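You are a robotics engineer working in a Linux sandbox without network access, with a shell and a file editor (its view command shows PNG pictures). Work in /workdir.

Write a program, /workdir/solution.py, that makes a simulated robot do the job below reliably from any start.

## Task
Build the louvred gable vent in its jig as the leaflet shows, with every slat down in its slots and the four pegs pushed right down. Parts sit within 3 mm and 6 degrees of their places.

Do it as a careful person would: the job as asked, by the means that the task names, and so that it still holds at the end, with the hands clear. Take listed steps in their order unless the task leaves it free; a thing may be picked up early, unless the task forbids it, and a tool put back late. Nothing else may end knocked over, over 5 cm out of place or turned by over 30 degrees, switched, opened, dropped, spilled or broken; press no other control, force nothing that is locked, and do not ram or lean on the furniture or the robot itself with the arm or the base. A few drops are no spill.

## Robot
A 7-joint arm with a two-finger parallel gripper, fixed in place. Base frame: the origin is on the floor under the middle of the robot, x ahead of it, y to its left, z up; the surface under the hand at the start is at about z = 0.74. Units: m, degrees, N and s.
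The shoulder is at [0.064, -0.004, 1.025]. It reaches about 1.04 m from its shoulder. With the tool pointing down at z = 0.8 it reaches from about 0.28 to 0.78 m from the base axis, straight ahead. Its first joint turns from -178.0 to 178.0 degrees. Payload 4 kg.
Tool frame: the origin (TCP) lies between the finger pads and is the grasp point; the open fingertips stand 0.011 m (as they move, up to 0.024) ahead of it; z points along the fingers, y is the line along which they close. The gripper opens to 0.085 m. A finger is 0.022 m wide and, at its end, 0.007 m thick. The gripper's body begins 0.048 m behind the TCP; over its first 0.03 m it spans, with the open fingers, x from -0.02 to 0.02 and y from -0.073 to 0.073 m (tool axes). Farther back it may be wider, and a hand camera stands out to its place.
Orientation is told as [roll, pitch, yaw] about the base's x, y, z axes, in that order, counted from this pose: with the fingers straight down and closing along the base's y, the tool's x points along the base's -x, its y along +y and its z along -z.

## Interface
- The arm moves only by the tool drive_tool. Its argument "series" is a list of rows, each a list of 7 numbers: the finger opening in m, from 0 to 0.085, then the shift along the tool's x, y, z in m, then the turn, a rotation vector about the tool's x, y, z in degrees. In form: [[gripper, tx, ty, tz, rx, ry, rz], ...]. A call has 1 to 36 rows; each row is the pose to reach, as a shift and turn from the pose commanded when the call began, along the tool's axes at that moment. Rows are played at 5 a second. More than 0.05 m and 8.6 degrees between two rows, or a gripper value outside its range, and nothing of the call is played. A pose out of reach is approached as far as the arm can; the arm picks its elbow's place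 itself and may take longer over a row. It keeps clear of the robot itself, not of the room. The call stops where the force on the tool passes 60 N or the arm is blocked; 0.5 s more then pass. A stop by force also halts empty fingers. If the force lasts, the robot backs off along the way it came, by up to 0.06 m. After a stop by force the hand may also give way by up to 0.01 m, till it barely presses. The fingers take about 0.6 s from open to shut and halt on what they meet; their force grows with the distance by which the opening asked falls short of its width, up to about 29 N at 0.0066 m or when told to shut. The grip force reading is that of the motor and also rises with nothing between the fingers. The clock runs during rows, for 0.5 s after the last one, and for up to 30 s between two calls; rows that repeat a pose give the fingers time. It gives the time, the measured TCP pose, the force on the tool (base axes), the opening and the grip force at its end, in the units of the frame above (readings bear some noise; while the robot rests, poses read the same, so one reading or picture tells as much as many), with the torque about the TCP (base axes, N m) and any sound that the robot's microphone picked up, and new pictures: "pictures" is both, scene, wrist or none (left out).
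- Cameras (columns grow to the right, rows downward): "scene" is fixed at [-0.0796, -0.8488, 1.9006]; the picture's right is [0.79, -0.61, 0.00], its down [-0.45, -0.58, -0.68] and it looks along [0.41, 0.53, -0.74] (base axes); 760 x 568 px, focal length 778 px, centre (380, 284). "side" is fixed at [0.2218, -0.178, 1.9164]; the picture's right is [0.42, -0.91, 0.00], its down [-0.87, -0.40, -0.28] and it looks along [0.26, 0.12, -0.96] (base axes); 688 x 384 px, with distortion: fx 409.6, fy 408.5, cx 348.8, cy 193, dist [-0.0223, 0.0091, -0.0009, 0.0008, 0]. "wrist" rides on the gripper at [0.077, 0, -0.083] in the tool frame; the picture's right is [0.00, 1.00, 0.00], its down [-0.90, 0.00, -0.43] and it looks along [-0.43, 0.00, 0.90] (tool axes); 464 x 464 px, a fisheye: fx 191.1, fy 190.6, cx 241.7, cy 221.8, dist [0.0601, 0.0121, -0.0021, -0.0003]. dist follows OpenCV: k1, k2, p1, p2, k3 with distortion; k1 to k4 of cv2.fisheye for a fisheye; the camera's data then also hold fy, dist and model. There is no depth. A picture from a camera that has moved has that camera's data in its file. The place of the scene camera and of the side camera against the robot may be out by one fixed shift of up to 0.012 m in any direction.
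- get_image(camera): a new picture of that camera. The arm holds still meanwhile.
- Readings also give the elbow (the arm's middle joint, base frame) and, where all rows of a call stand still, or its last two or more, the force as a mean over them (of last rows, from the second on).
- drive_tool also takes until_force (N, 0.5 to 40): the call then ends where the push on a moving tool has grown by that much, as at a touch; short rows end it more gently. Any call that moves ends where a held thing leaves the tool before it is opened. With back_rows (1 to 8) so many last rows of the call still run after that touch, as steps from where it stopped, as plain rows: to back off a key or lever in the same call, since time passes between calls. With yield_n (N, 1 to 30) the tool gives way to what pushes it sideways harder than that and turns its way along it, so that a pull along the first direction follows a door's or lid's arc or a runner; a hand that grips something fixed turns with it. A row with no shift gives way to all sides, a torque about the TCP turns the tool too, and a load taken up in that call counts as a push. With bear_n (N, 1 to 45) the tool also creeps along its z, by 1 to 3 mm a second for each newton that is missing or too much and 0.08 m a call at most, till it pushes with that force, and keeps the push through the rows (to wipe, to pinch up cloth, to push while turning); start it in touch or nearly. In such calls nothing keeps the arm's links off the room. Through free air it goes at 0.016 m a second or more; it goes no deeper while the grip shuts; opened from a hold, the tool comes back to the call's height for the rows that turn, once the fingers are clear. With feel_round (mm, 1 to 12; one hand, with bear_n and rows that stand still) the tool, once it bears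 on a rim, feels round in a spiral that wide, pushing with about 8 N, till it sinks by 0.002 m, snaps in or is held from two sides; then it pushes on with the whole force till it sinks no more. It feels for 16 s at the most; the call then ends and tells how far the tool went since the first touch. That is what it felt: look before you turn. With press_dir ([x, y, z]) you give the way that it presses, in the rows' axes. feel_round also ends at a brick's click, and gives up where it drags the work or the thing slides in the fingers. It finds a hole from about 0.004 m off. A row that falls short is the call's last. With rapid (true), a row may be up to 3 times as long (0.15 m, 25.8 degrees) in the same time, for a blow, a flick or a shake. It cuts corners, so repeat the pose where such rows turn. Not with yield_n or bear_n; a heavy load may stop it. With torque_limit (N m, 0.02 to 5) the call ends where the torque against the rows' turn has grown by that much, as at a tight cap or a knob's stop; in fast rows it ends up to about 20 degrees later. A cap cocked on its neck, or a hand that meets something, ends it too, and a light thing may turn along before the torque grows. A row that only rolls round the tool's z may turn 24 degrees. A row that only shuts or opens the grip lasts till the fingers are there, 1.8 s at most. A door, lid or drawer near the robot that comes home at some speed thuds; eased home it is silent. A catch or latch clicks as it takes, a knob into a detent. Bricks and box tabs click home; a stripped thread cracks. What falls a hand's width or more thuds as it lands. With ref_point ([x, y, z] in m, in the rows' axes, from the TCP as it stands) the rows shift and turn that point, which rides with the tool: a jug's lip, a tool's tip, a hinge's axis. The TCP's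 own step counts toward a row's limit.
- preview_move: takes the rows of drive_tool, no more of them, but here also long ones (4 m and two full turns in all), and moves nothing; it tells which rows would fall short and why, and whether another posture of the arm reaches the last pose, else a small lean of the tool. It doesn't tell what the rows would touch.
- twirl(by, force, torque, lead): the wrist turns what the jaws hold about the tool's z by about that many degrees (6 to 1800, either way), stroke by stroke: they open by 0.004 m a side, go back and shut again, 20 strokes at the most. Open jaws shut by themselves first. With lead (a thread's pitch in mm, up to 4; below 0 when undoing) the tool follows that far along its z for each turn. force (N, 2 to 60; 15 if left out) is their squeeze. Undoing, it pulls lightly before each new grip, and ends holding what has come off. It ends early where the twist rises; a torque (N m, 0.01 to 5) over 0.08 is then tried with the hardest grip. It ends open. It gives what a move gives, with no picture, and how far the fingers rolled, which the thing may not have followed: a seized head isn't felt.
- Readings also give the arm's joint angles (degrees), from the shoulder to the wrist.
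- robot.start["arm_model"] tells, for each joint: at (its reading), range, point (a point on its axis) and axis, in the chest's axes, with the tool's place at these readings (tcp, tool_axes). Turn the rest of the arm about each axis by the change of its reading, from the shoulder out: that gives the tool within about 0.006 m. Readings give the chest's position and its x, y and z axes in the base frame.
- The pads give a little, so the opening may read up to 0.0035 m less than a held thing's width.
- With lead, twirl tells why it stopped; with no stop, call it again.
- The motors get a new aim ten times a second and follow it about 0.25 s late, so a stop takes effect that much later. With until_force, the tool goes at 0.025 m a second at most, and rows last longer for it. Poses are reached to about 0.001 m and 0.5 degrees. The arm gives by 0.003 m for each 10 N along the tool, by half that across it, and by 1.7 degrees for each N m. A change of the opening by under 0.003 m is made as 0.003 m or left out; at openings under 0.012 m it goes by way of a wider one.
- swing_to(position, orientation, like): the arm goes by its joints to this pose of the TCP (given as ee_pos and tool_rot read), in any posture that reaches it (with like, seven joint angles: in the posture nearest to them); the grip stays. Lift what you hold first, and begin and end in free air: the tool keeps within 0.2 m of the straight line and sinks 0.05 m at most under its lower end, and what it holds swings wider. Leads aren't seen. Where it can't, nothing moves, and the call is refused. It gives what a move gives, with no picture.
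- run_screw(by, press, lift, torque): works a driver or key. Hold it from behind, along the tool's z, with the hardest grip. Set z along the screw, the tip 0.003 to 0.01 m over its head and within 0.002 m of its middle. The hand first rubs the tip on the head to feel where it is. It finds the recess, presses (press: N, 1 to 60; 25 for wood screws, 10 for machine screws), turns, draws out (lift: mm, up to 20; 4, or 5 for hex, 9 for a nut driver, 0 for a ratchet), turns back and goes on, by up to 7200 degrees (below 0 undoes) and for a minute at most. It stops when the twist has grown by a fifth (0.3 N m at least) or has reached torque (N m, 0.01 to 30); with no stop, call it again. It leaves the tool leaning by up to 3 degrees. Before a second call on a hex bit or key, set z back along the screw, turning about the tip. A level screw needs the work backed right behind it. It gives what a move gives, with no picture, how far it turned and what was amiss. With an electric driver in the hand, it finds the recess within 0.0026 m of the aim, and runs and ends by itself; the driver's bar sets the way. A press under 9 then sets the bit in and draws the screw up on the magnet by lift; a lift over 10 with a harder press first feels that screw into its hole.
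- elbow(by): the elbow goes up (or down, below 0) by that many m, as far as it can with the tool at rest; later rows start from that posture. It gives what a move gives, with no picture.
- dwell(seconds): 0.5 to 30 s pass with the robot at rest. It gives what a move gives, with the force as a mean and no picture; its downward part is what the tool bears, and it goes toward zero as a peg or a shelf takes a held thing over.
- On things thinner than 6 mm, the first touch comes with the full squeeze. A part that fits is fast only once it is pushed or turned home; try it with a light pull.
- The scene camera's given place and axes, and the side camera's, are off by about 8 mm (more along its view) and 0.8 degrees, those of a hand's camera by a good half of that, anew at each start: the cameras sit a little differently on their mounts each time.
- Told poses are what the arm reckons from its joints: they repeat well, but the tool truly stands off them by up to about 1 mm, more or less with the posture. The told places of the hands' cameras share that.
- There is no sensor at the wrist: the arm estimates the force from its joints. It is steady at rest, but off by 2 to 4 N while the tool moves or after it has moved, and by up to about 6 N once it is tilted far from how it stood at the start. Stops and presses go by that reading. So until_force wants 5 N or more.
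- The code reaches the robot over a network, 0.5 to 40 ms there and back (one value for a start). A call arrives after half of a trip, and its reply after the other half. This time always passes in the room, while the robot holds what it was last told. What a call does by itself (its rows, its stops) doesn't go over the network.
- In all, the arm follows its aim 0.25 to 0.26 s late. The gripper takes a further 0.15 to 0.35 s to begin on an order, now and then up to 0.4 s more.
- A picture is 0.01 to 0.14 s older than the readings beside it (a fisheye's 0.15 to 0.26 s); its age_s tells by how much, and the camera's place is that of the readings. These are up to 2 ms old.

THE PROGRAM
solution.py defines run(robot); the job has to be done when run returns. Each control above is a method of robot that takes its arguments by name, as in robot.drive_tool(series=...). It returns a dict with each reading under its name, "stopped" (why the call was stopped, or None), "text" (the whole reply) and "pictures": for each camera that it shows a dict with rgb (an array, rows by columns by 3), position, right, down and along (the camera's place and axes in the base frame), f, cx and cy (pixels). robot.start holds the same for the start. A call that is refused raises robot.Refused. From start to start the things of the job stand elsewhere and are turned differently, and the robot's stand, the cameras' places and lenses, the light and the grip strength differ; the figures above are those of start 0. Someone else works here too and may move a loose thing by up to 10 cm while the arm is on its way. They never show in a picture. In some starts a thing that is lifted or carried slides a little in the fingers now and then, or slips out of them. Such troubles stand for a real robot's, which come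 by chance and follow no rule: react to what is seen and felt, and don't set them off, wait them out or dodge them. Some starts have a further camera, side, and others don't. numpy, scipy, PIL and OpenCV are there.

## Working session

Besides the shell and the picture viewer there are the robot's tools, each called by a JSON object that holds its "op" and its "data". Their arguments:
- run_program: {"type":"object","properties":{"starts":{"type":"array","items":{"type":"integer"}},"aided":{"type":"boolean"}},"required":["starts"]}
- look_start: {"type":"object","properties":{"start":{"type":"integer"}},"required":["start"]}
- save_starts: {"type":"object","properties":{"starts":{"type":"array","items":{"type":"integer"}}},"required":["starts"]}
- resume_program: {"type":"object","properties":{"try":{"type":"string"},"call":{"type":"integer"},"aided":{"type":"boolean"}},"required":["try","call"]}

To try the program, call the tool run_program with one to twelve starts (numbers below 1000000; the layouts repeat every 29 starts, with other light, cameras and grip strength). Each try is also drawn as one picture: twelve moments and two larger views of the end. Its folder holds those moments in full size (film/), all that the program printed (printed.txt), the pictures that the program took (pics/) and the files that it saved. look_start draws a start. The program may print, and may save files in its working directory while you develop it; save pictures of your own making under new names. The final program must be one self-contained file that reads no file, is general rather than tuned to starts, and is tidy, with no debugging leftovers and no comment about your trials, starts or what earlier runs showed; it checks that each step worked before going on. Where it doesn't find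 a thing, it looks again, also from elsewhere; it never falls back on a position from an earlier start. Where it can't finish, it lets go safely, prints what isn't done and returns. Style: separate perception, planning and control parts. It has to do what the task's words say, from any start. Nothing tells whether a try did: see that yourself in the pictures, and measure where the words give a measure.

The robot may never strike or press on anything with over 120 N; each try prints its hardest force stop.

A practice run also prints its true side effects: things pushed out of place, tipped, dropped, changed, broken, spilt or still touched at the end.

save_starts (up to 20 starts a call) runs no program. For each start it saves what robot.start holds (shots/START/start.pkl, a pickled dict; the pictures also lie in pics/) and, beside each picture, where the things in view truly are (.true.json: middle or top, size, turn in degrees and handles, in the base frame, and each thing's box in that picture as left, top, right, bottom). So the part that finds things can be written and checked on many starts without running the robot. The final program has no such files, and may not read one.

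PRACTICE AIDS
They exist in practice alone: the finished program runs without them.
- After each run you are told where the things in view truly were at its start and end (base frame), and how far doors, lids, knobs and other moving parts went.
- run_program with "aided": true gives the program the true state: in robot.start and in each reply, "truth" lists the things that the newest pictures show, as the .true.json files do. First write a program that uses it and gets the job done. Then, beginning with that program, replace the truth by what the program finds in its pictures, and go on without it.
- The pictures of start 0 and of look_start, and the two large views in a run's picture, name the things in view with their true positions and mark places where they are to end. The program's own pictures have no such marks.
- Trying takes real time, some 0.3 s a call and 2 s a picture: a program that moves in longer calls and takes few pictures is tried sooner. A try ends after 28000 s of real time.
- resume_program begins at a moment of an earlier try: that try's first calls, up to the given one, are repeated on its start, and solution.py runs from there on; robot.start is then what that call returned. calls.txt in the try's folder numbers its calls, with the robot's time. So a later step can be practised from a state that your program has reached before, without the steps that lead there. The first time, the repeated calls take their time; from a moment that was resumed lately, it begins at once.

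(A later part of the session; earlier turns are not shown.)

View /workdir/v/m0.png

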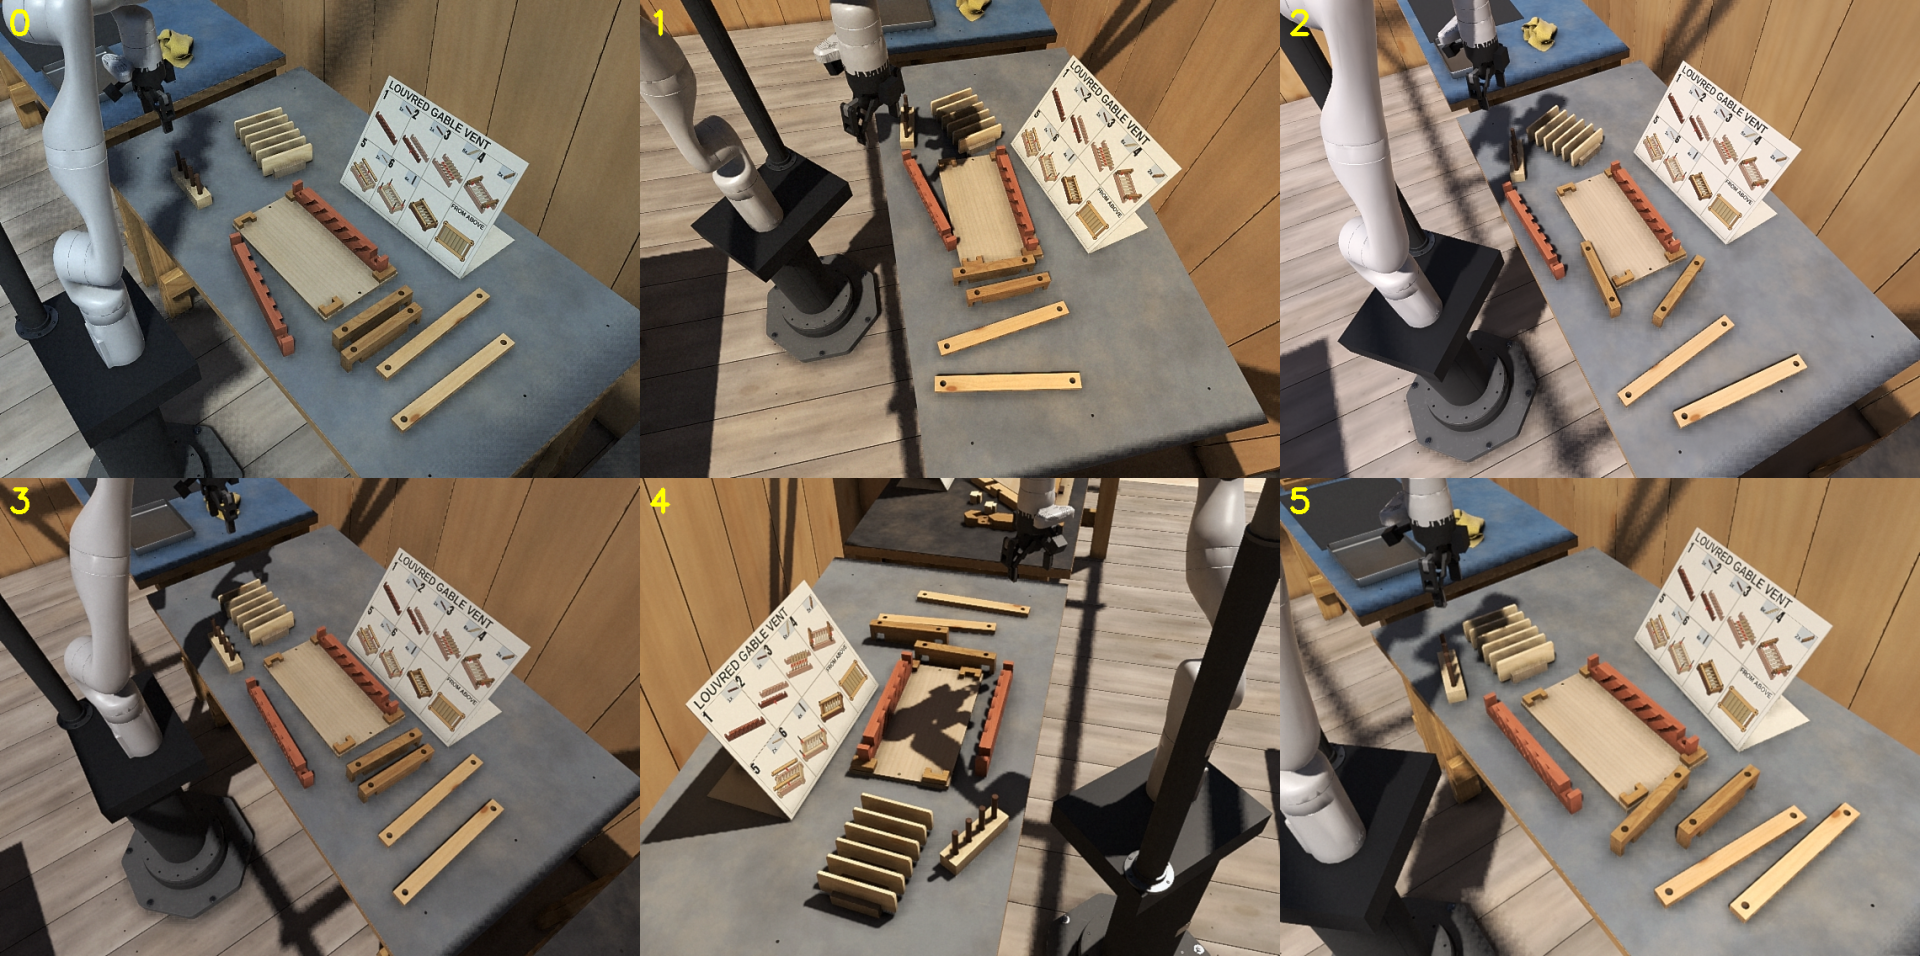

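View /workdir/v/m1.png

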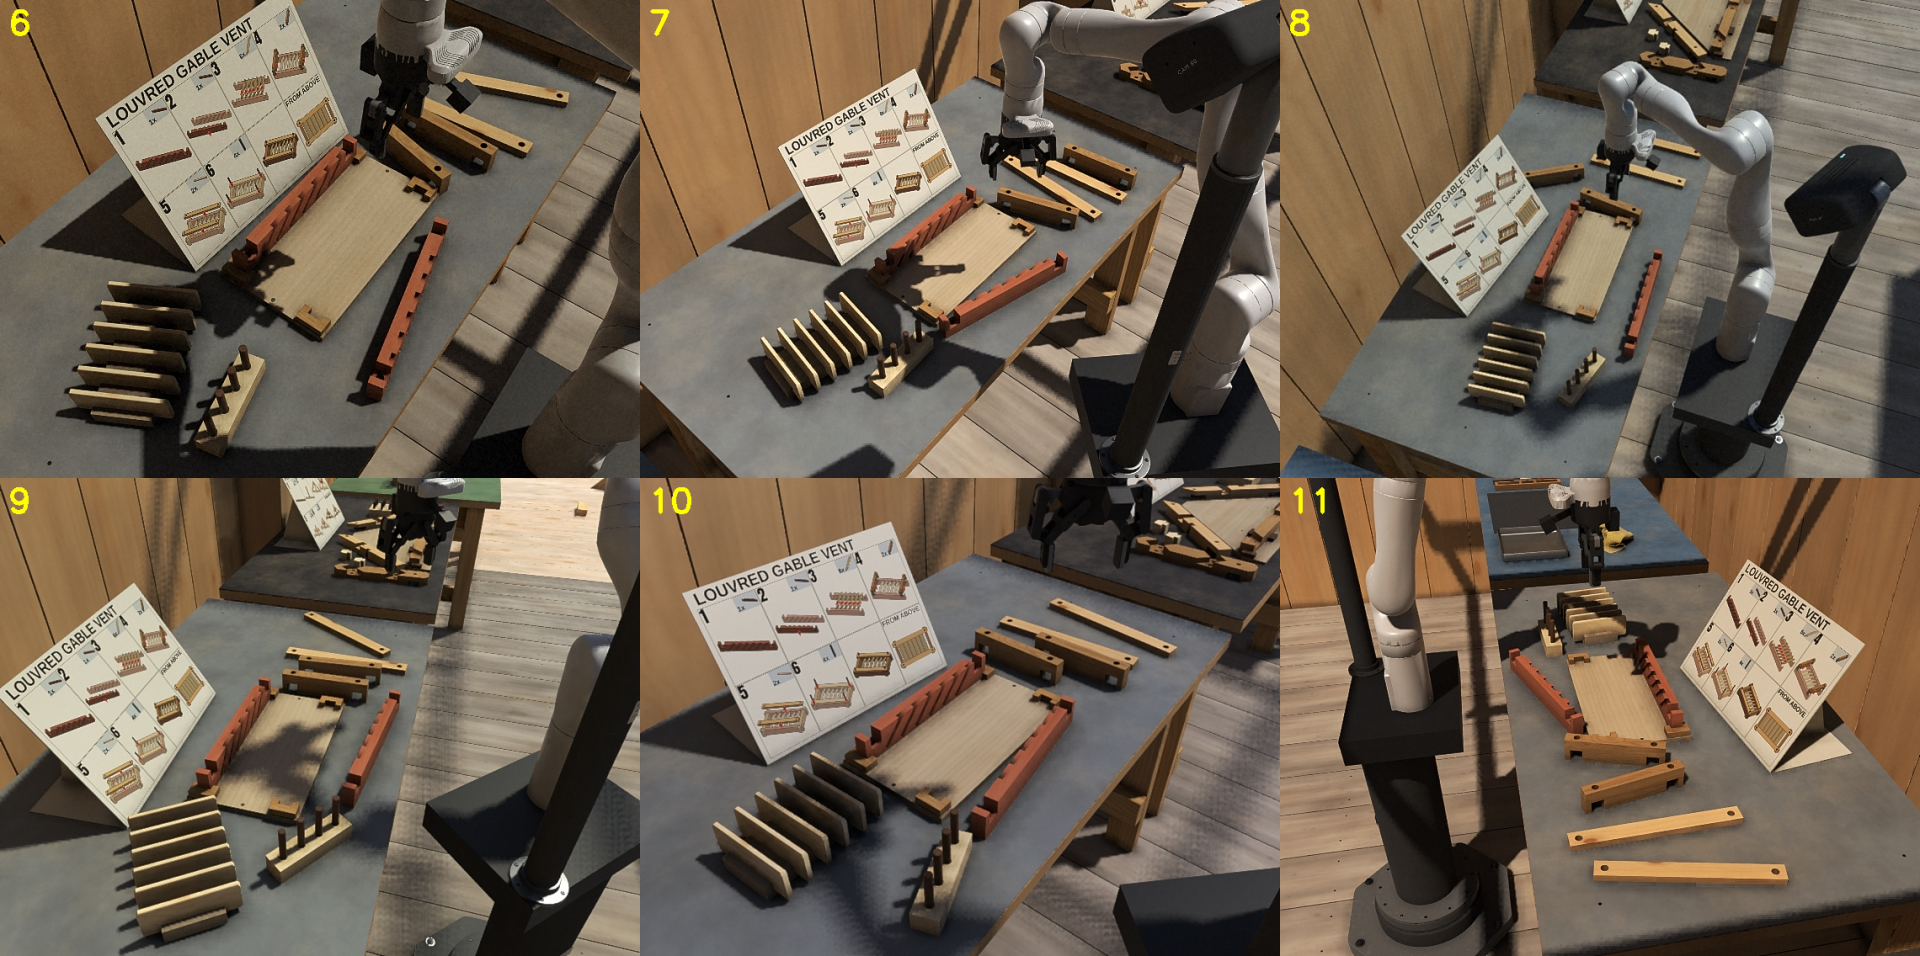

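```bash
cd /workdir; cat > lay.py <<'E'
import pickle,cv2,numpy as np,json,glob
def truth(s):
    out=[]
    for c in ['scene','side','wrist']:
        try: T=json.load(open(f'shots/{s}/pics/000_{c}.true.json'))['things']
        except Exception: continue
        for t in T:
            if not any(t['name']==o['name'] and np.allclose(t['centre'],o['centre']) for o in out): out.append(t)
    return out
if __name__=='__main__':
  for s in range(29):
    T=truth(s)
    f=lambda n:[(t['centre'][0],t['centre'][1],int(t['yaw'])) for t in T if t['name']==n]
    sl=f('louvre slat')
    print(s,len(T),'J',*f('front jamb'),'S',len(sl),sl[0],sl[-1][:2],'R',*f('notched rail'),'C',*f('cover strip'),'B',*f('narrow peg block'), {t['foot_top_z'][0] for t in T}, {t['name'] for t in T}-{'front jamb','louvre slat','notched rail','cover strip','narrow peg block','tall peg'} or '')
  print({(t['name'],tuple(t['size'])) for s in range(29) for t in truth(s)})
E
python3 lay.py
```

```text
0 16 J (0.36, -0.07, -104) S 6 (0.692, 0.416, -100) (0.66, 0.239) R (0.507, -0.278, 179) (0.49, -0.325, 0) C (0.595, -0.378, -178) (0.543, -0.486, 0) B (0.419, 0.328, -93) {0.74, 0.748} 
1 15 J (0.397, 0.283, 148) S 6 (0.245, 0.626, -28) (0.404, 0.541) R (0.659, 0.194, 45) (0.715, 0.168, -133) C (0.754, 0.088, 52) (0.822, -0.015, 35) B {0.74, 0.748} 
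2 16 J (0.224, 0.293, -42) S 6 (0.102, 0.684, -20) (0.27, 0.622) R (0.638, 0.226, 71) (0.444, 0.2, -50) C (0.671, 0.064, 53) (0.815, 0.037, 41) B (0.077, 0.524, -64) {0.74, 0.748} 
3 16 J (0.345, -0.172, 85) S 6 (0.505, 0.31, -88) (0.511, 0.13) R (0.518, -0.375, -3) (0.51, -0.429, -1) C (0.545, -0.519, -174) (0.496, -0.627, -175) B {0.74, 0.748} {'slat block'}
4 16 J (0.413, 0.183, -45) S 6 (0.168, 0.639, -50) (0.283, 0.501) R (0.635, 0.151, 43) (0.781, 0.199, 47) C (0.802, 0.106, 49) (0.831, -0.028, 42) B {0.74, 0.748, 0.752} {'back jamb'}
5 16 J (0.355, 0.232, 133) S 6 (0.176, 0.62, -49) (0.293, 0.484) R (0.603, 0.118, 56) (0.724, 0.142, -130) C (0.75, 0.056, 39) (0.859, 0.06, -134) B (0.128, 0.436, -64) {0.74, 0.748} 
6 16 J (0.349, -0.077, 103) S 6 (0.593, 0.314, -61) (0.681, 0.157) R (0.523, -0.352, -16) (0.485, -0.435, -4) C (0.501, -0.503, 3) (0.491, -0.634, 19) B {0.74, 0.748, 0.752} {'back jamb'}
7 16 J (0.328, 0.329, -61) S 6 (0.17, 0.786, -56) (0.271, 0.638) R (0.736, 0.022, 48) (0.59, 0.213, -119) C (0.687, 0.161, 37) (0.73, 0.097, 46) B {0.74, 0.748, 0.752} {'back jamb'}
8 16 J (0.319, -0.043, -88) S 6 (0.582, 0.345, -84) (0.6, 0.165) R (0.515, -0.342, -9) (0.731, -0.404, -149) C (0.467, -0.67, 178) (0.484, -0.527, 177) B {0.74, 0.748, 0.752} {'back jamb'}
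9 15 J (0.328, 0.22, -51) S 6 (0.142, 0.662, -10) (0.319, 0.632) R (0.558, 0.202, 47) (0.599, 0.136, -131) C (0.785, 0.006, -167) (0.656, 0.084, 44) B {0.74, 0.748} 
10 16 J (0.399, 0.294, -38) S 6 (0.24, 0.71, -43) (0.371, 0.586) R (0.713, 0.249, 43) (0.68, 0.127, 44) C (0.782, 0.127, 49) (0.834, 0.012, -142) B {0.74, 0.748, 0.752} {'back jamb'}
11 16 J (0.355, -0.047, -71) S 6 (0.517, 0.381, -85) (0.534, 0.202) R (0.468, -0.295, 161) (0.479, -0.407, 12) C (0.526, -0.613, -13) (0.498, -0.504, 2) B {0.74, 0.748, 0.752} {'back jamb'}
12 16 J (0.381, 0.17, -36) S 6 (0.231, 0.626, -49) (0.349, 0.49) R (0.699, 0.179, 37) (0.688, 0.088, 45) C (0.793, -0.068, -148) (0.756, 0.064, 50) B {0.74, 0.748, 0.752} {'back jamb'}
13 16 J (0.378, -0.052, -99) S 6 (0.677, 0.424, -118) (0.593, 0.265) R (0.547, -0.25, -15) (0.502, -0.327, 6) C (0.459, -0.398, -1) (0.482, -0.501, 1) B (0.402, 0.27, -116) {0.74, 0.748} 
14 16 J (0.448, 0.2, -44) S 6 (0.174, 0.764, -66) (0.248, 0.6) R (0.557, 0.27, 17) (0.685, 0.214, 54) C (0.847, 0.2, -134) (0.695, 0.125, 45) B (0.145, 0.517, -64) {0.74, 0.748} 
15 16 J (0.321, -0.27, -83) S 6 (0.508, 0.233, -66) (0.582, 0.069) R (0.524, -0.406, 169) (0.604, -0.486, -9) C (0.508, -0.711, -9) (0.448, -0.567, -2) B {0.74, 0.748} {'slat block'}
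16 16 J (0.326, -0.026, 94) S 6 (0.618, 0.452, -94) (0.607, 0.272) R (0.506, -0.222, 8) (0.476, -0.29, 1) C (0.532, -0.352, 0) (0.469, -0.458, 178) B (0.418, 0.324, -89) {0.74, 0.748} 
17 16 J (0.427, 0.273, -38) S 6 (0.251, 0.696, -46) (0.376, 0.567) R (0.679, 0.241, 50) (0.712, 0.184, 42) C (0.734, 0.13, 45) (0.853, 0.055, 42) B (0.193, 0.501, -37) {0.74, 0.748} 
18 16 J (0.385, 0.209, -52) S 6 (0.212, 0.697, -46) (0.336, 0.567) R (0.617, 0.116, 33) (0.696, 0.079, 43) C (0.77, 0.06, 39) (0.829, -0.063, -140) B {0.74, 0.748, 0.752} {'back jamb'}
19 15 J (0.482, 0.201, -50) S 6 (0.248, 0.626, -30) (0.404, 0.537) R (0.771, 0.199, 62) (0.74, 0.05, 46) C (0.814, 0.041, 43) (0.92, -0.038, -113) B {0.74, 0.748} 
20 16 J (0.356, 0.174, 133) S 6 (0.149, 0.61, -11) (0.325, 0.576) R (0.685, 0.216, 41) (0.744, 0.129, 41) C (0.719, 0.03, 45) (0.885, 0.035, 45) B (0.179, 0.373, -47) {0.74, 0.748} 
21 16 J (0.327, 0.239, -32) S 6 (0.164, 0.617, -19) (0.334, 0.558) R (0.602, 0.093, 40) (0.679, 0.064, 44) C (0.759, 0.052, 44) (0.826, -0.027, 33) B (0.172, 0.441, -45) {0.74, 0.748} 
22 16 J (0.369, -0.039, 95) S 6 (0.686, 0.421, -94) (0.673, 0.241) R (0.401, -0.252, -11) (0.476, -0.337, -4) C (0.506, -0.392, 0) (0.596, -0.551, -4) B (0.506, 0.29, -129) {0.74, 0.748} 
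23 16 J (0.225, 0.372, 133) S 6 (0.283, 0.658, -67) (0.352, 0.492) R (0.485, 0.175, -56) (0.733, 0.193, 23) C (0.762, 0.079, 44) (0.823, -0.005, -141) B (0.224, 0.462, -52) {0.74, 0.748} 
24 16 J (0.319, 0.261, -66) S 6 (0.185, 0.661, -23) (0.351, 0.59) R (0.612, 0.151, 25) (0.79, -0.065, 40) C (0.718, 0.101, 44) (0.792, 0.055, 43) B {0.74, 0.748, 0.752} {'back jamb'}
25 16 J (0.307, -0.033, 93) S 6 (0.607, 0.359, -68) (0.674, 0.192) R (0.382, -0.224, -78) (0.491, -0.377, 177) C (0.533, -0.439, -1) (0.522, -0.553, 179) B (0.446, 0.264, -82) {0.74, 0.748} 
26 16 J (0.361, 0.258, -44) S 6 (0.26, 0.684, -54) (0.366, 0.538) R (0.675, 0.166, 38) (0.722, 0.127, 45) C (0.787, 0.094, 45) (0.844, -0.021, 71) B (0.218, 0.492, -55) {0.74, 0.748} 
27 16 J (0.341, -0.159, -84) S 6 (0.499, 0.333, -57) (0.597, 0.182) R (0.634, -0.34, 18) (0.416, -0.261, 95) C (0.476, -0.421, 0) (0.491, -0.585, -43) B (0.406, 0.124, -95) {0.74, 0.748} 
28 15 J (0.398, 0.21, -33) S 6 (0.251, 0.632, -46) (0.375, 0.501) R (0.56, 0.092, 45) (0.675, 0.11, 61) C (0.699, 0.01, 41) (0.85, -0.012, 31) B {0.74, 0.748} 
{('slat block', (0.214, 0.09, 0.026)), ('notched rail', (0.202, 0.024, 0.05)), ('louvre slat', (0.008, 0.144, 0.056)), ('tall peg', (0.012, 0.012, 0.085)), ('front jamb', (0.328, 0.024, 0.05)), ('back jamb', (0.328, 0.024, 0.05)), ('narrow peg block', (0.148, 0.04, 0.032)), ('cover strip', (0.316, 0.032, 0.015))}
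```

```bash
cd /workdir; python3 -c "
from lay import *
for s in (4,6,3,7):
  for t in truth(s):
    if t['name'] in('back jamb','slat block'): print(s,t)
"
mkdir -p dev; cat > dev/x_base.py <<'E'
import pickle, os, time
import numpy as np
from scipy.spatial.transform import Rotation as Rot
R0=np.diag([-1.,1,-1])
def rot_of(rpy): return Rot.from_euler('xyz',rpy,degrees=True).as_matrix()@R0
def rpy_of(R): return Rot.from_matrix(R@R0).as_euler('xyz',degrees=True)
class Arm:
    def __init__(s,robot):
        s.r=robot; s.last=robot.start; s.sync(); s.g=0.085; s.log=[]
    def sync(s):
        s.p=np.array(s.last['ee_pos']); s.R=rot_of(s.last['tool_rot'])
    def go(s,p=None,R=None,g=None,step=0.04,turn=8,hold=1,**kw):
        p=s.p if p is None else np.array(p,float); R=s.R if R is None else R
        if g is not None: s.g=g
        while True:
            d=s.R.T@(p-s.p); w=Rot.from_matrix(s.R.T@R).as_rotvec(degrees=True)
            n=max(1,int(np.ceil(max(np.linalg.norm(d)/step,np.linalg.norm(w)/turn))))
            m=min(n,32)
            rows=[[s.g,*(d*k/n),*(w*k/n)] for k in range(1,m+1)]
            if m==n: rows+= [rows[-1]]*hold
            s.last=s.r.drive_tool(series=[[float(x) for x in r] for r in rows],**(kw if m==n else {}))
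            s.p=s.p+s.R@d*m/n; s.R=s.R@Rot.from_rotvec(w*m/n,degrees=True).as_matrix()
            if s.last['stopped']:
                print('stopped',s.last['stopped']); s.sync(); break
            if m==n: break
        return s.last
    def shot(s,tag='',cam='wrist'):
        r=s.r.get_image(camera=cam)
        s.log.append(dict(tag=tag,pic=r['pictures'][cam],p=s.last['ee_pos'],rot=s.last['tool_rot'],q=s.last['joint angles'],truth=r.get('truth'),opening=s.last['opening']))
        return r
    def save(s): pickle.dump(s.log,open('log.pkl','wb'))
E
cat dev/x_base.py - > solution.py <<'E'
def run(robot):
    print(os.getcwd(),os.listdir('.'),os.path.exists('/workdir/dev'))
    print([x for x in dir(robot) if not x.startswith('_')])
    a=Arm(robot)
    c=np.array([0.53,-0.03])
    for (dx,dy,z,rpy) in [(0,0,1.05,(0,0,0)),(0,0,1.0,(0,20,0)),(0.05,0,0.9,(0,0,0)),(0.08,0.12,0.86,(0,0,0)),(0.08,0,0.85,(0,0,0)),(0.08,-0.12,0.86,(0,0,0)),(-0.04,-0.12,0.85,(0,0,0)),(-0.04,0.12,0.85,(0,0,0)),
          (0.0,0.08,0.83,(0,-25,0)),(0.0,-0.08,0.83,(0,-25,0)),(0,0,0.9,(0,0,0)),
          (0,0.1,0.88,(0,0,90)),(0,-0.1,0.88,(0,0,90)),(0,0,0.95,(0,0,0)),(0,0.1,0.88,(0,0,-90)),(0,-0.1,0.88,(0,0,-90)),(0,-0.3,0.88,(0,0,-90)),(0,-0.38,0.9,(0,0,0)),(-0.13,-0.07,0.9,(0,0,0)),(-0.08,0.36,0.92,(0,0,0)),(0.14,0.35,0.9,(0,0,0))]:
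        t=time.time()
        r=a.go([c[0]+dx,c[1]+dy,z],rot_of(rpy))
        print(a.p,rpy,r['ee_pos'],r['tool_rot'],r['force'],r['joint angles'],r['clock'],time.time()-t)
        r=a.shot()
    print(r['text']); print(r.keys()); print(a.last['text'])
    a.go(g=0.03,hold=4); a.shot()
    a.go(g=0.0,hold=4); a.shot(); a.shot(cam='scene')
    a.save()
E
```

```text
4 {'name': 'back jamb', 'centre': [0.56, 0.376, 0.777], 'size': [0.328, 0.024, 0.05], 'yaw': -45.0, 'tilt': 0, 'foot_top_z': [0.752, 0.802], 'box': [257, 206, 324, 337]}
6 {'name': 'back jamb', 'centre': [0.612, -0.13, 0.777], 'size': [0.328, 0.024, 0.05], 'yaw': -90.0, 'tilt': 0, 'foot_top_z': [0.752, 0.802], 'box': [275, 160, 424, 324]}
3 {'name': 'slat block', 'centre': [0.508, 0.22, 0.753], 'size': [0.214, 0.09, 0.026], 'yaw': -88.0, 'tilt': 0, 'foot_top_z': [0.74, 0.766], 'box': [309, 176, 343, 201]}
7 {'name': 'back jamb', 'centre': [0.525, 0.482, 0.777], 'size': [0.328, 0.024, 0.05], 'yaw': -45.0, 'tilt': 0, 'foot_top_z': [0.752, 0.802], 'box': [278, 220, 400, 328]}
```

{"op": "run_program", "data": {"starts": [0], "aided": true}}

```text
start 0: the program ran to its end; ended at 47 s after 47 calls; force stops 0; side effects: none; picture: runs/003_start0/film.png
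truly, at the start (base frame, m): front jamb middle [0.36, -0.07, 0.765], turned -104.0 degrees; louvre slat middle [0.692, 0.416, 0.776], turned -100.0 degrees; louvre slat middle [0.686, 0.381, 0.776], turned -100.0 degrees; louvre slat middle [0.68, 0.345, 0.776], turned -100.0 degrees; louvre slat middle [0.673, 0.31, 0.776], turned -100.0 degrees; louvre slat middle [0.667, 0.274, 0.776], turned -100.0 degrees; louvre slat middle [0.66, 0.239, 0.776], turned -100.0 degrees; notched rail middle [0.507, -0.278, 0.765], turned 179.0 degrees; notched rail middle [0.49, -0.325, 0.765], turned 0.0 degrees; cover strip middle [0.595, -0.378, 0.747], turned -178.0 degrees; cover strip middle [0.543, -0.486, 0.747], turned 0.0 degrees; tall peg middle [0.422, 0.382, 0.79], turned -93.0 degrees; tall peg middle [0.42, 0.346, 0.79], turned -93.0 degrees; tall peg middle [0.418, 0.31, 0.79], turned -93.0 degrees; tall peg middle [0.416, 0.274, 0.79], turned -93.0 degrees; narrow peg block middle [0.419, 0.328, 0.756], turned -93.0 degrees
truly, at the end (base frame, m): front jamb middle [0.36, -0.07, 0.765], turned -104.0 degrees; louvre slat middle [0.692, 0.416, 0.776], turned -100.0 degrees; louvre slat middle [0.686, 0.381, 0.776], turned -100.0 degrees; louvre slat middle [0.68, 0.345, 0.776], turned -100.0 degrees; louvre slat middle [0.673, 0.31, 0.776], turned -100.0 degrees; louvre slat middle [0.667, 0.274, 0.776], turned -100.0 degrees; louvre slat middle [0.66, 0.239, 0.776], turned -100.0 degrees; notched rail middle [0.507, -0.278, 0.765], turned 179.0 degrees; notched rail middle [0.49, -0.325, 0.765], turned 0.0 degrees; cover strip middle [0.595, -0.378, 0.747], turned -178.0 degrees; cover strip middle [0.543, -0.486, 0.747], turned 0.0 degrees; tall peg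 middle [0.422, 0.382, 0.79], turned -93.0 degrees; tall peg middle [0.42, 0.346, 0.79], turned -93.0 degrees; tall peg middle [0.418, 0.31, 0.79], turned -93.0 degrees; tall peg middle [0.416, 0.274, 0.79], turned -93.0 degrees; slat block middle [0.676, 0.327, 0.753], turned -100.0 degrees
98, -0.1102, 0.8298] [0.0, -25.0, 0.0] [-0.1, 1.5, 1.0] [-40.9, 34.5, -31.3, 121.4, 69.3, 10.3, 130.9] 17.5 0.5837481021881104
[ 0.53 -0.03  0.9 ] (0, 0, 0) [0.53, -0.0295, 0.9] [0.2, 0.0, 0.2] [-0.4, -0.4, -0.2] [-36.0, 42.1, -54.5, 93.1, 37.0, 64.5, 152.1] 19.3 0.6619601249694824
[0.53 0.07 0.88] (0, 0, 90) [0.5294, 0.0396, 0.8864] [0.1, -0.2, 62.2] [-1.9, -0.7, 1.4] [-28.7, 88.1, -117.9, 94.0, 85.7, 117.5, 175.4] 22.0 1.0681688785552979
[ 0.53 -0.13  0.88] (0, 0, 90) [0.5089, 0.0055, 0.886] [-0.4, 0.1, 61.9] [0.6, 0.9, 0.8] [-34.0, 88.1, -118.3, 98.8, 83.7, 117.7, 175.1] 22.9 0.3807048797607422
[ 0.53 -0.03  0.95] (0, 0, 0) [0.556, 0.0939, 0.9557] [0.2, -0.2, -28.3] [-0.5, -1.4, 0.6] [-25.6, 61.3, -90.6, 80.7, 61.9, 94.8, 95.2] 26.1 1.125915765762329
[0.53 0.07 0.88] (0, 0, -90) [0.6028, 0.1819, 0.886] [0.4, 0.2, -118.0] [-0.8, -1.0, 0.8] [-9.9, 61.5, -70.0, 71.2, 56.8, 82.3, 8.0] 29.2 1.1712357997894287
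[ 0.53 -0.13  0.88] (0, 0, -90) [0.5085, 0.0053, 0.8859] [0.4, 0.2, -117.9] [0.0, 0.0, 1.2] [-40.6, 54.6, -77.4, 98.9, 56.0, 74.3, 12.5] 31.0 0.6706497669219971
[ 0.53 -0.33  0.88] (0, 0, -90) [0.4147, -0.171, 0.8864] [0.4, 0.2, -117.9] [0.5, 0.5, 1.6] [-72.6, 54.9, -84.8, 109.1, 57.8, 74.6, 31.6] 32.7 0.6670868396759033
[ 0.53 -0.41  0.9 ] (0, 0, 0) [0.3775, -0.2418, 0.9063] [0.2, -0.1, -28.3] [0.6, 1.4, 1.6] [-82.1, 69.2, -102.5, 106.2, 66.5, 95.3, 124.1] 35.9 1.1403977870941162
[ 0.4 -0.1  0.9] (0, 0, 0) [0.4083, 0.0938, 0.9053] [0.0, -0.2, -27.9] [0.1, -0.8, 0.8] [-35.0, 55.9, -92.9, 113.0, 57.3, 79.7, 76.2] 38.4 0.956960916519165
[0.45 0.33 0.92] (0, 0, 0) [0.6312, 0.4163, 0.9231] [0.2, -0.4, -27.9] [-0.6, 0.1, 0.8] [35.8, 74.1, -69.3, 2.4, 68.9, 104.6, 114.0] 41.8 1.4068059921264648
[0.67 0.32 0.9 ] (0, 0, 0) [0.6402, 0.4079, 0.9221] [0.6, -0.6, -28.1] [-1.2, -0.5, 0.6] [34.7, 74.2, -69.1, 2.5, 68.8, 104.1, 114.8] 42.8 0.4503767490386963
taken
dict_keys(['stopped', 'text', 'taken', 'truth', 'pictures'])
clock: 42.8
ee_pos: [0.6402, 0.4079, 0.9221]
tool_rot: [0.6, -0.6, -28.1]
force: [-1.2, -0.5, 0.6]
ft_torque: [0.25, -0.22, -0.23]
opening: 0.0851
grip_force: 0.0
joint angles: [34.7, 74.2, -69.1, 2.5, 68.8, 104.1, 114.8]
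elbow: [0.397, 0.2218, 1.1452]
out of reach, approached as far as the arm can: row 1 (row 1: joint 4 at its end (1 is at the shoulder); short by 0.025 m and 0.0 degrees)
joints allow a turn about the tool's z of: [290.0, -60.0]
chest position: [-0.0, -0.0001, 1.0248]
chest axes: [[1.0, 0.0, 0.0], [0.0, 1.0, 0.0], [0.0, 0.0, 1.0]]
```

```bash
cd /workdir; ls -R runs/003_start0 | head -120 | tr '\n' ' '; head -14 runs/003_start0/printed.txt; head -20 runs/003_start0/calls.txt | cut -c1-250
```

```text
runs/003_start0: calls.txt film film.png log.pkl pics printed.txt solution.py  runs/003_start0/film: 00_0s.png 01_6s.png 02_12s.png 03_17s.png 04_23s.png 05_29s.png 06_29s.png 07_36s.png 08_42s.png 09_47s.png 10_47s.png 11_47s.png  runs/003_start0/pics: 000_scene.json 000_scene.png 000_side.json 000_side.png 000_wrist.json 000_wrist.png 002_wrist.json 002_wrist.png 004_wrist.json 004_wrist.png 007_wrist.json 007_wrist.png 009_wrist.json 009_wrist.png 011_wrist.json 011_wrist.png 013_wrist.json 013_wrist.png 016_wrist.json 016_wrist.png 018_wrist.json 018_wrist.png 020_wrist.json 020_wrist.png 023_wrist.json 023_wrist.png 025_wrist.json 025_wrist.png 027_wrist.json 027_wrist.png 030_wrist.json 030_wrist.png 032_wrist.json 032_wrist.png 035_wrist.json 035_wrist.png 037_wrist.json 037_wrist.png 039_wrist.json 039_wrist.png 042_wrist.json 042_wrist.png 044_wrist.json 044_wrist.png 047_wrist.json 047_wrist.png 049_wrist.json 049_wrist.png 051_wrist.json 051_wrist.png 054_wrist.json 054_wrist.png 055_scene.json 055_scene.png /workdir/runs/003_start0 ['.link', 'solution.py', 'printed.txt', 'pics'] True
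['Refused', 'start']
[ 0.53 -0.03  1.05] (0, 0, 0) [0.5297, -0.0303, 1.0498] [-0.1, 0.0, 0.2] [-1.8, 0.8, 1.0] [-19.1, 24.5, -24.2, 76.8, 10.0, 80.7, 175.5] 3.0 1.0959219932556152
[ 0.53 -0.03  1.  ] (0, 20, 0) [0.5297, -0.03, 0.9998] [0.0, 19.9, 0.0] [0.3, -0.5, 0.1] [-13.2, 41.3, -21.7, 60.9, 12.3, 100.0, 174.0] 4.3 0.4929792881011963
[ 0.58 -0.03  0.9 ] (0, 0, 0) [0.5798, -0.0302, 0.8998] [0.1, 0.2, 0.2] [-1.4, -0.1, 1.0] [-25.9, 42.7, -40.3, 82.3, 28.7, 65.7, 161.3] 5.7 0.5252299308776855
[0.61 0.09 0.86] (0, 0, 0) [0.6098, 0.0899, 0.8596] [0.1, 0.2, 0.2] [-0.1, -0.1, 0.7] [-10.2, 49.2, -37.6, 76.7, 30.7, 64.4, 149.2] 7.4 0.6173009872436523
[ 0.61 -0.03  0.85] (0, 0, 0) [0.6096, -0.03, 0.8499] [0.1, 0.2, 0.2] [-0.5, 0.6, 1.2] [-23.3, 49.5, -38.2, 78.9, 31.7, 62.7, 160.5] 8.9 0.5691208839416504
[ 0.61 -0.15  0.86] (0, 0, 0) [0.6099, -0.1502, 0.86] [0.1, 0.2, 0.2] [-0.4, 1.8, 1.5] [-35.9, 52.1, -42.3, 73.3, 34.9, 67.7, 171.9] 10.5 0.5729844570159912
[ 0.49 -0.15  0.85] (0, 0, 0) [0.4895, -0.1497, 0.8499] [0.1, 0.1, 0.3] [0.1, 0.3, 1.0] [-49.2, 43.0, -48.1, 99.8, 38.1, 55.1, 166.0] 12.1 0.5591437816619873
[0.49 0.09 0.85] (0, 0, 0) [0.4894, 0.0903, 0.8504] [0.0, 0.2, 0.3] [-1.7, 0.0, 1.1] [-18.2, 40.6, -46.6, 102.9, 36.3, 52.8, 135.7] 14.0 0.714555025100708
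[0.53 0.05 0.83] (0, -25, 0) [0.5299, 0.0504, 0.8301] [0.0, -24.9, 0.0] [-0.2, -0.7, 0.0] [4.5, 29.2, -5.0, 124.5, 75.2, 6.1, 97.9] 15.9 0.6975436210632324
[ 0.53 -0.11  0.83] (0, -25, 0) [0.5298, -0.1102, 0.8298] [0.0, -25.0, 0.0] [-0.1, 1.5, 1.0] [-40.9, 34.5, -31.3, 121.4, 69.3, 10.3, 130.9] 17.5 0.5837481021881104
[ 0.53 -0.03  0.9 ] (0, 0, 0) [0.53, -0.0295, 0.9] [0.2, 0.0, 0.2] [-0.4, -0.4, -0.2] [-36.0, 42.1, -54.5, 93.1, 37.0, 64.5, 152.1] 19.3 0.6619601249694824
[0.53 0.07 0.88] (0, 0, 90) [0.5294, 0.0396, 0.8864] [0.1, -0.2, 62.2] [-1.9, -0.7, 1.4] [-28.7, 88.1, -117.9, 94.0, 85.7, 117.5, 175.4] 22.0 1.0681688785552979
1 3.0 s drive_tool
2 3.0 s get_image
3 4.3 s drive_tool
4 4.3 s get_image
5 5.7 s drive_tool
6 5.7 s get_image
7 7.4 s drive_tool
8 7.4 s get_image
9 8.9 s drive_tool
10 9.0 s get_image
11 10.5 s drive_tool
12 10.5 s get_image
13 12.1 s drive_tool
14 12.1 s get_image
15 14.0 s drive_tool
16 14.0 s get_image
17 15.9 s drive_tool
18 15.9 s get_image
19 17.5 s drive_tool
20 17.5 s get_image
```

View /workdir/runs/003_start0/film.png

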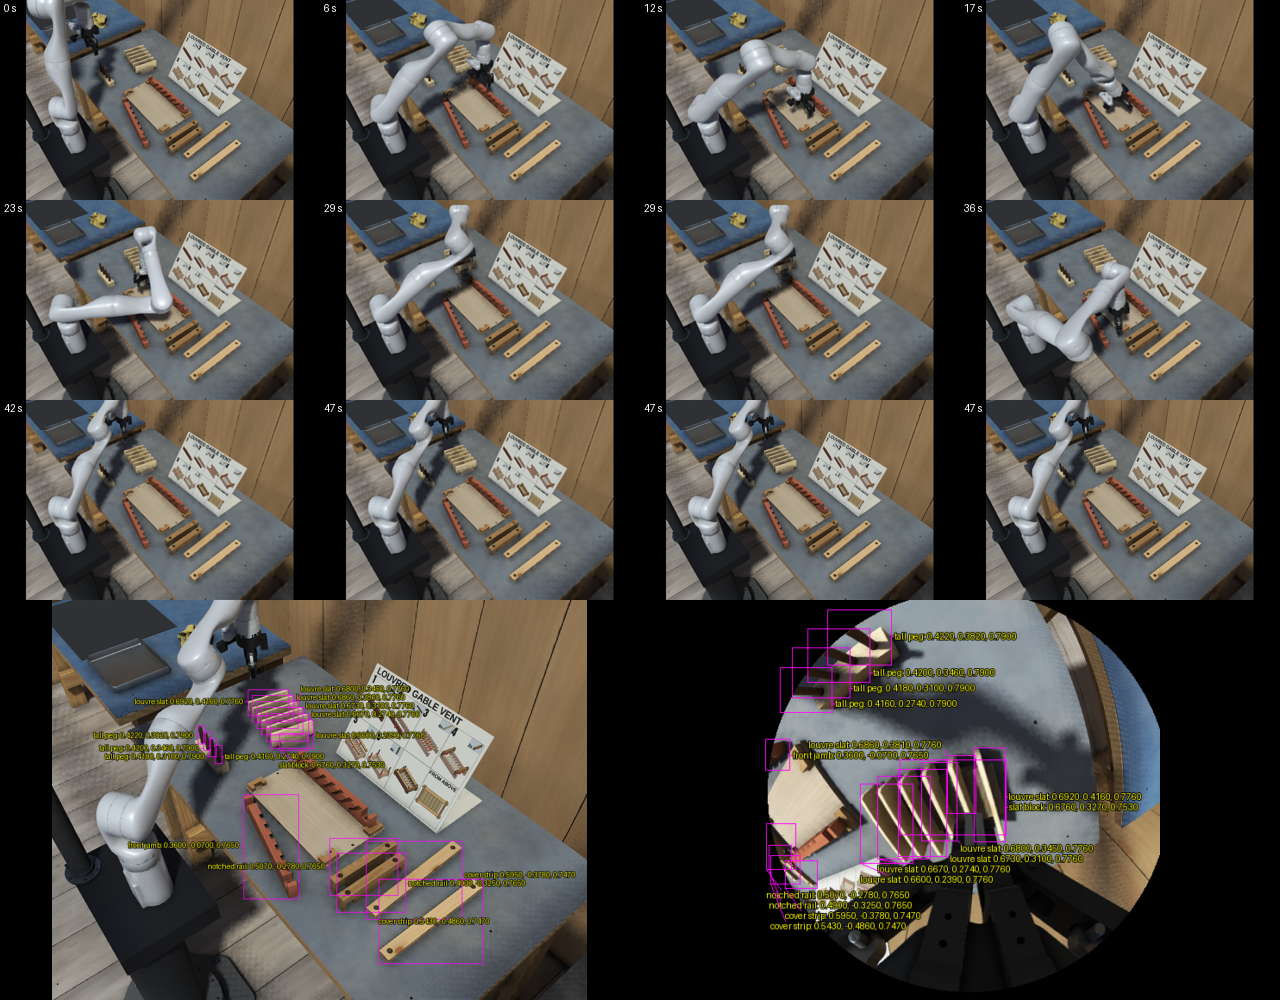

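```bash
cd /workdir; python3 -c "
import pickle,cv2,numpy as np
L=pickle.load(open('runs/003_start0/log.pkl','rb'))
f=lambda i:cv2.resize(L[i]['pic']['rgb'][:,:,::-1],None,fx=2,fy=2,interpolation=cv2.INTER_CUBIC)
cv2.imwrite('v/a.png',np.vstack([np.hstack([f(2),f(4)]),np.hstack([f(6),f(9)])]))
"
```

```text
(no output)
```

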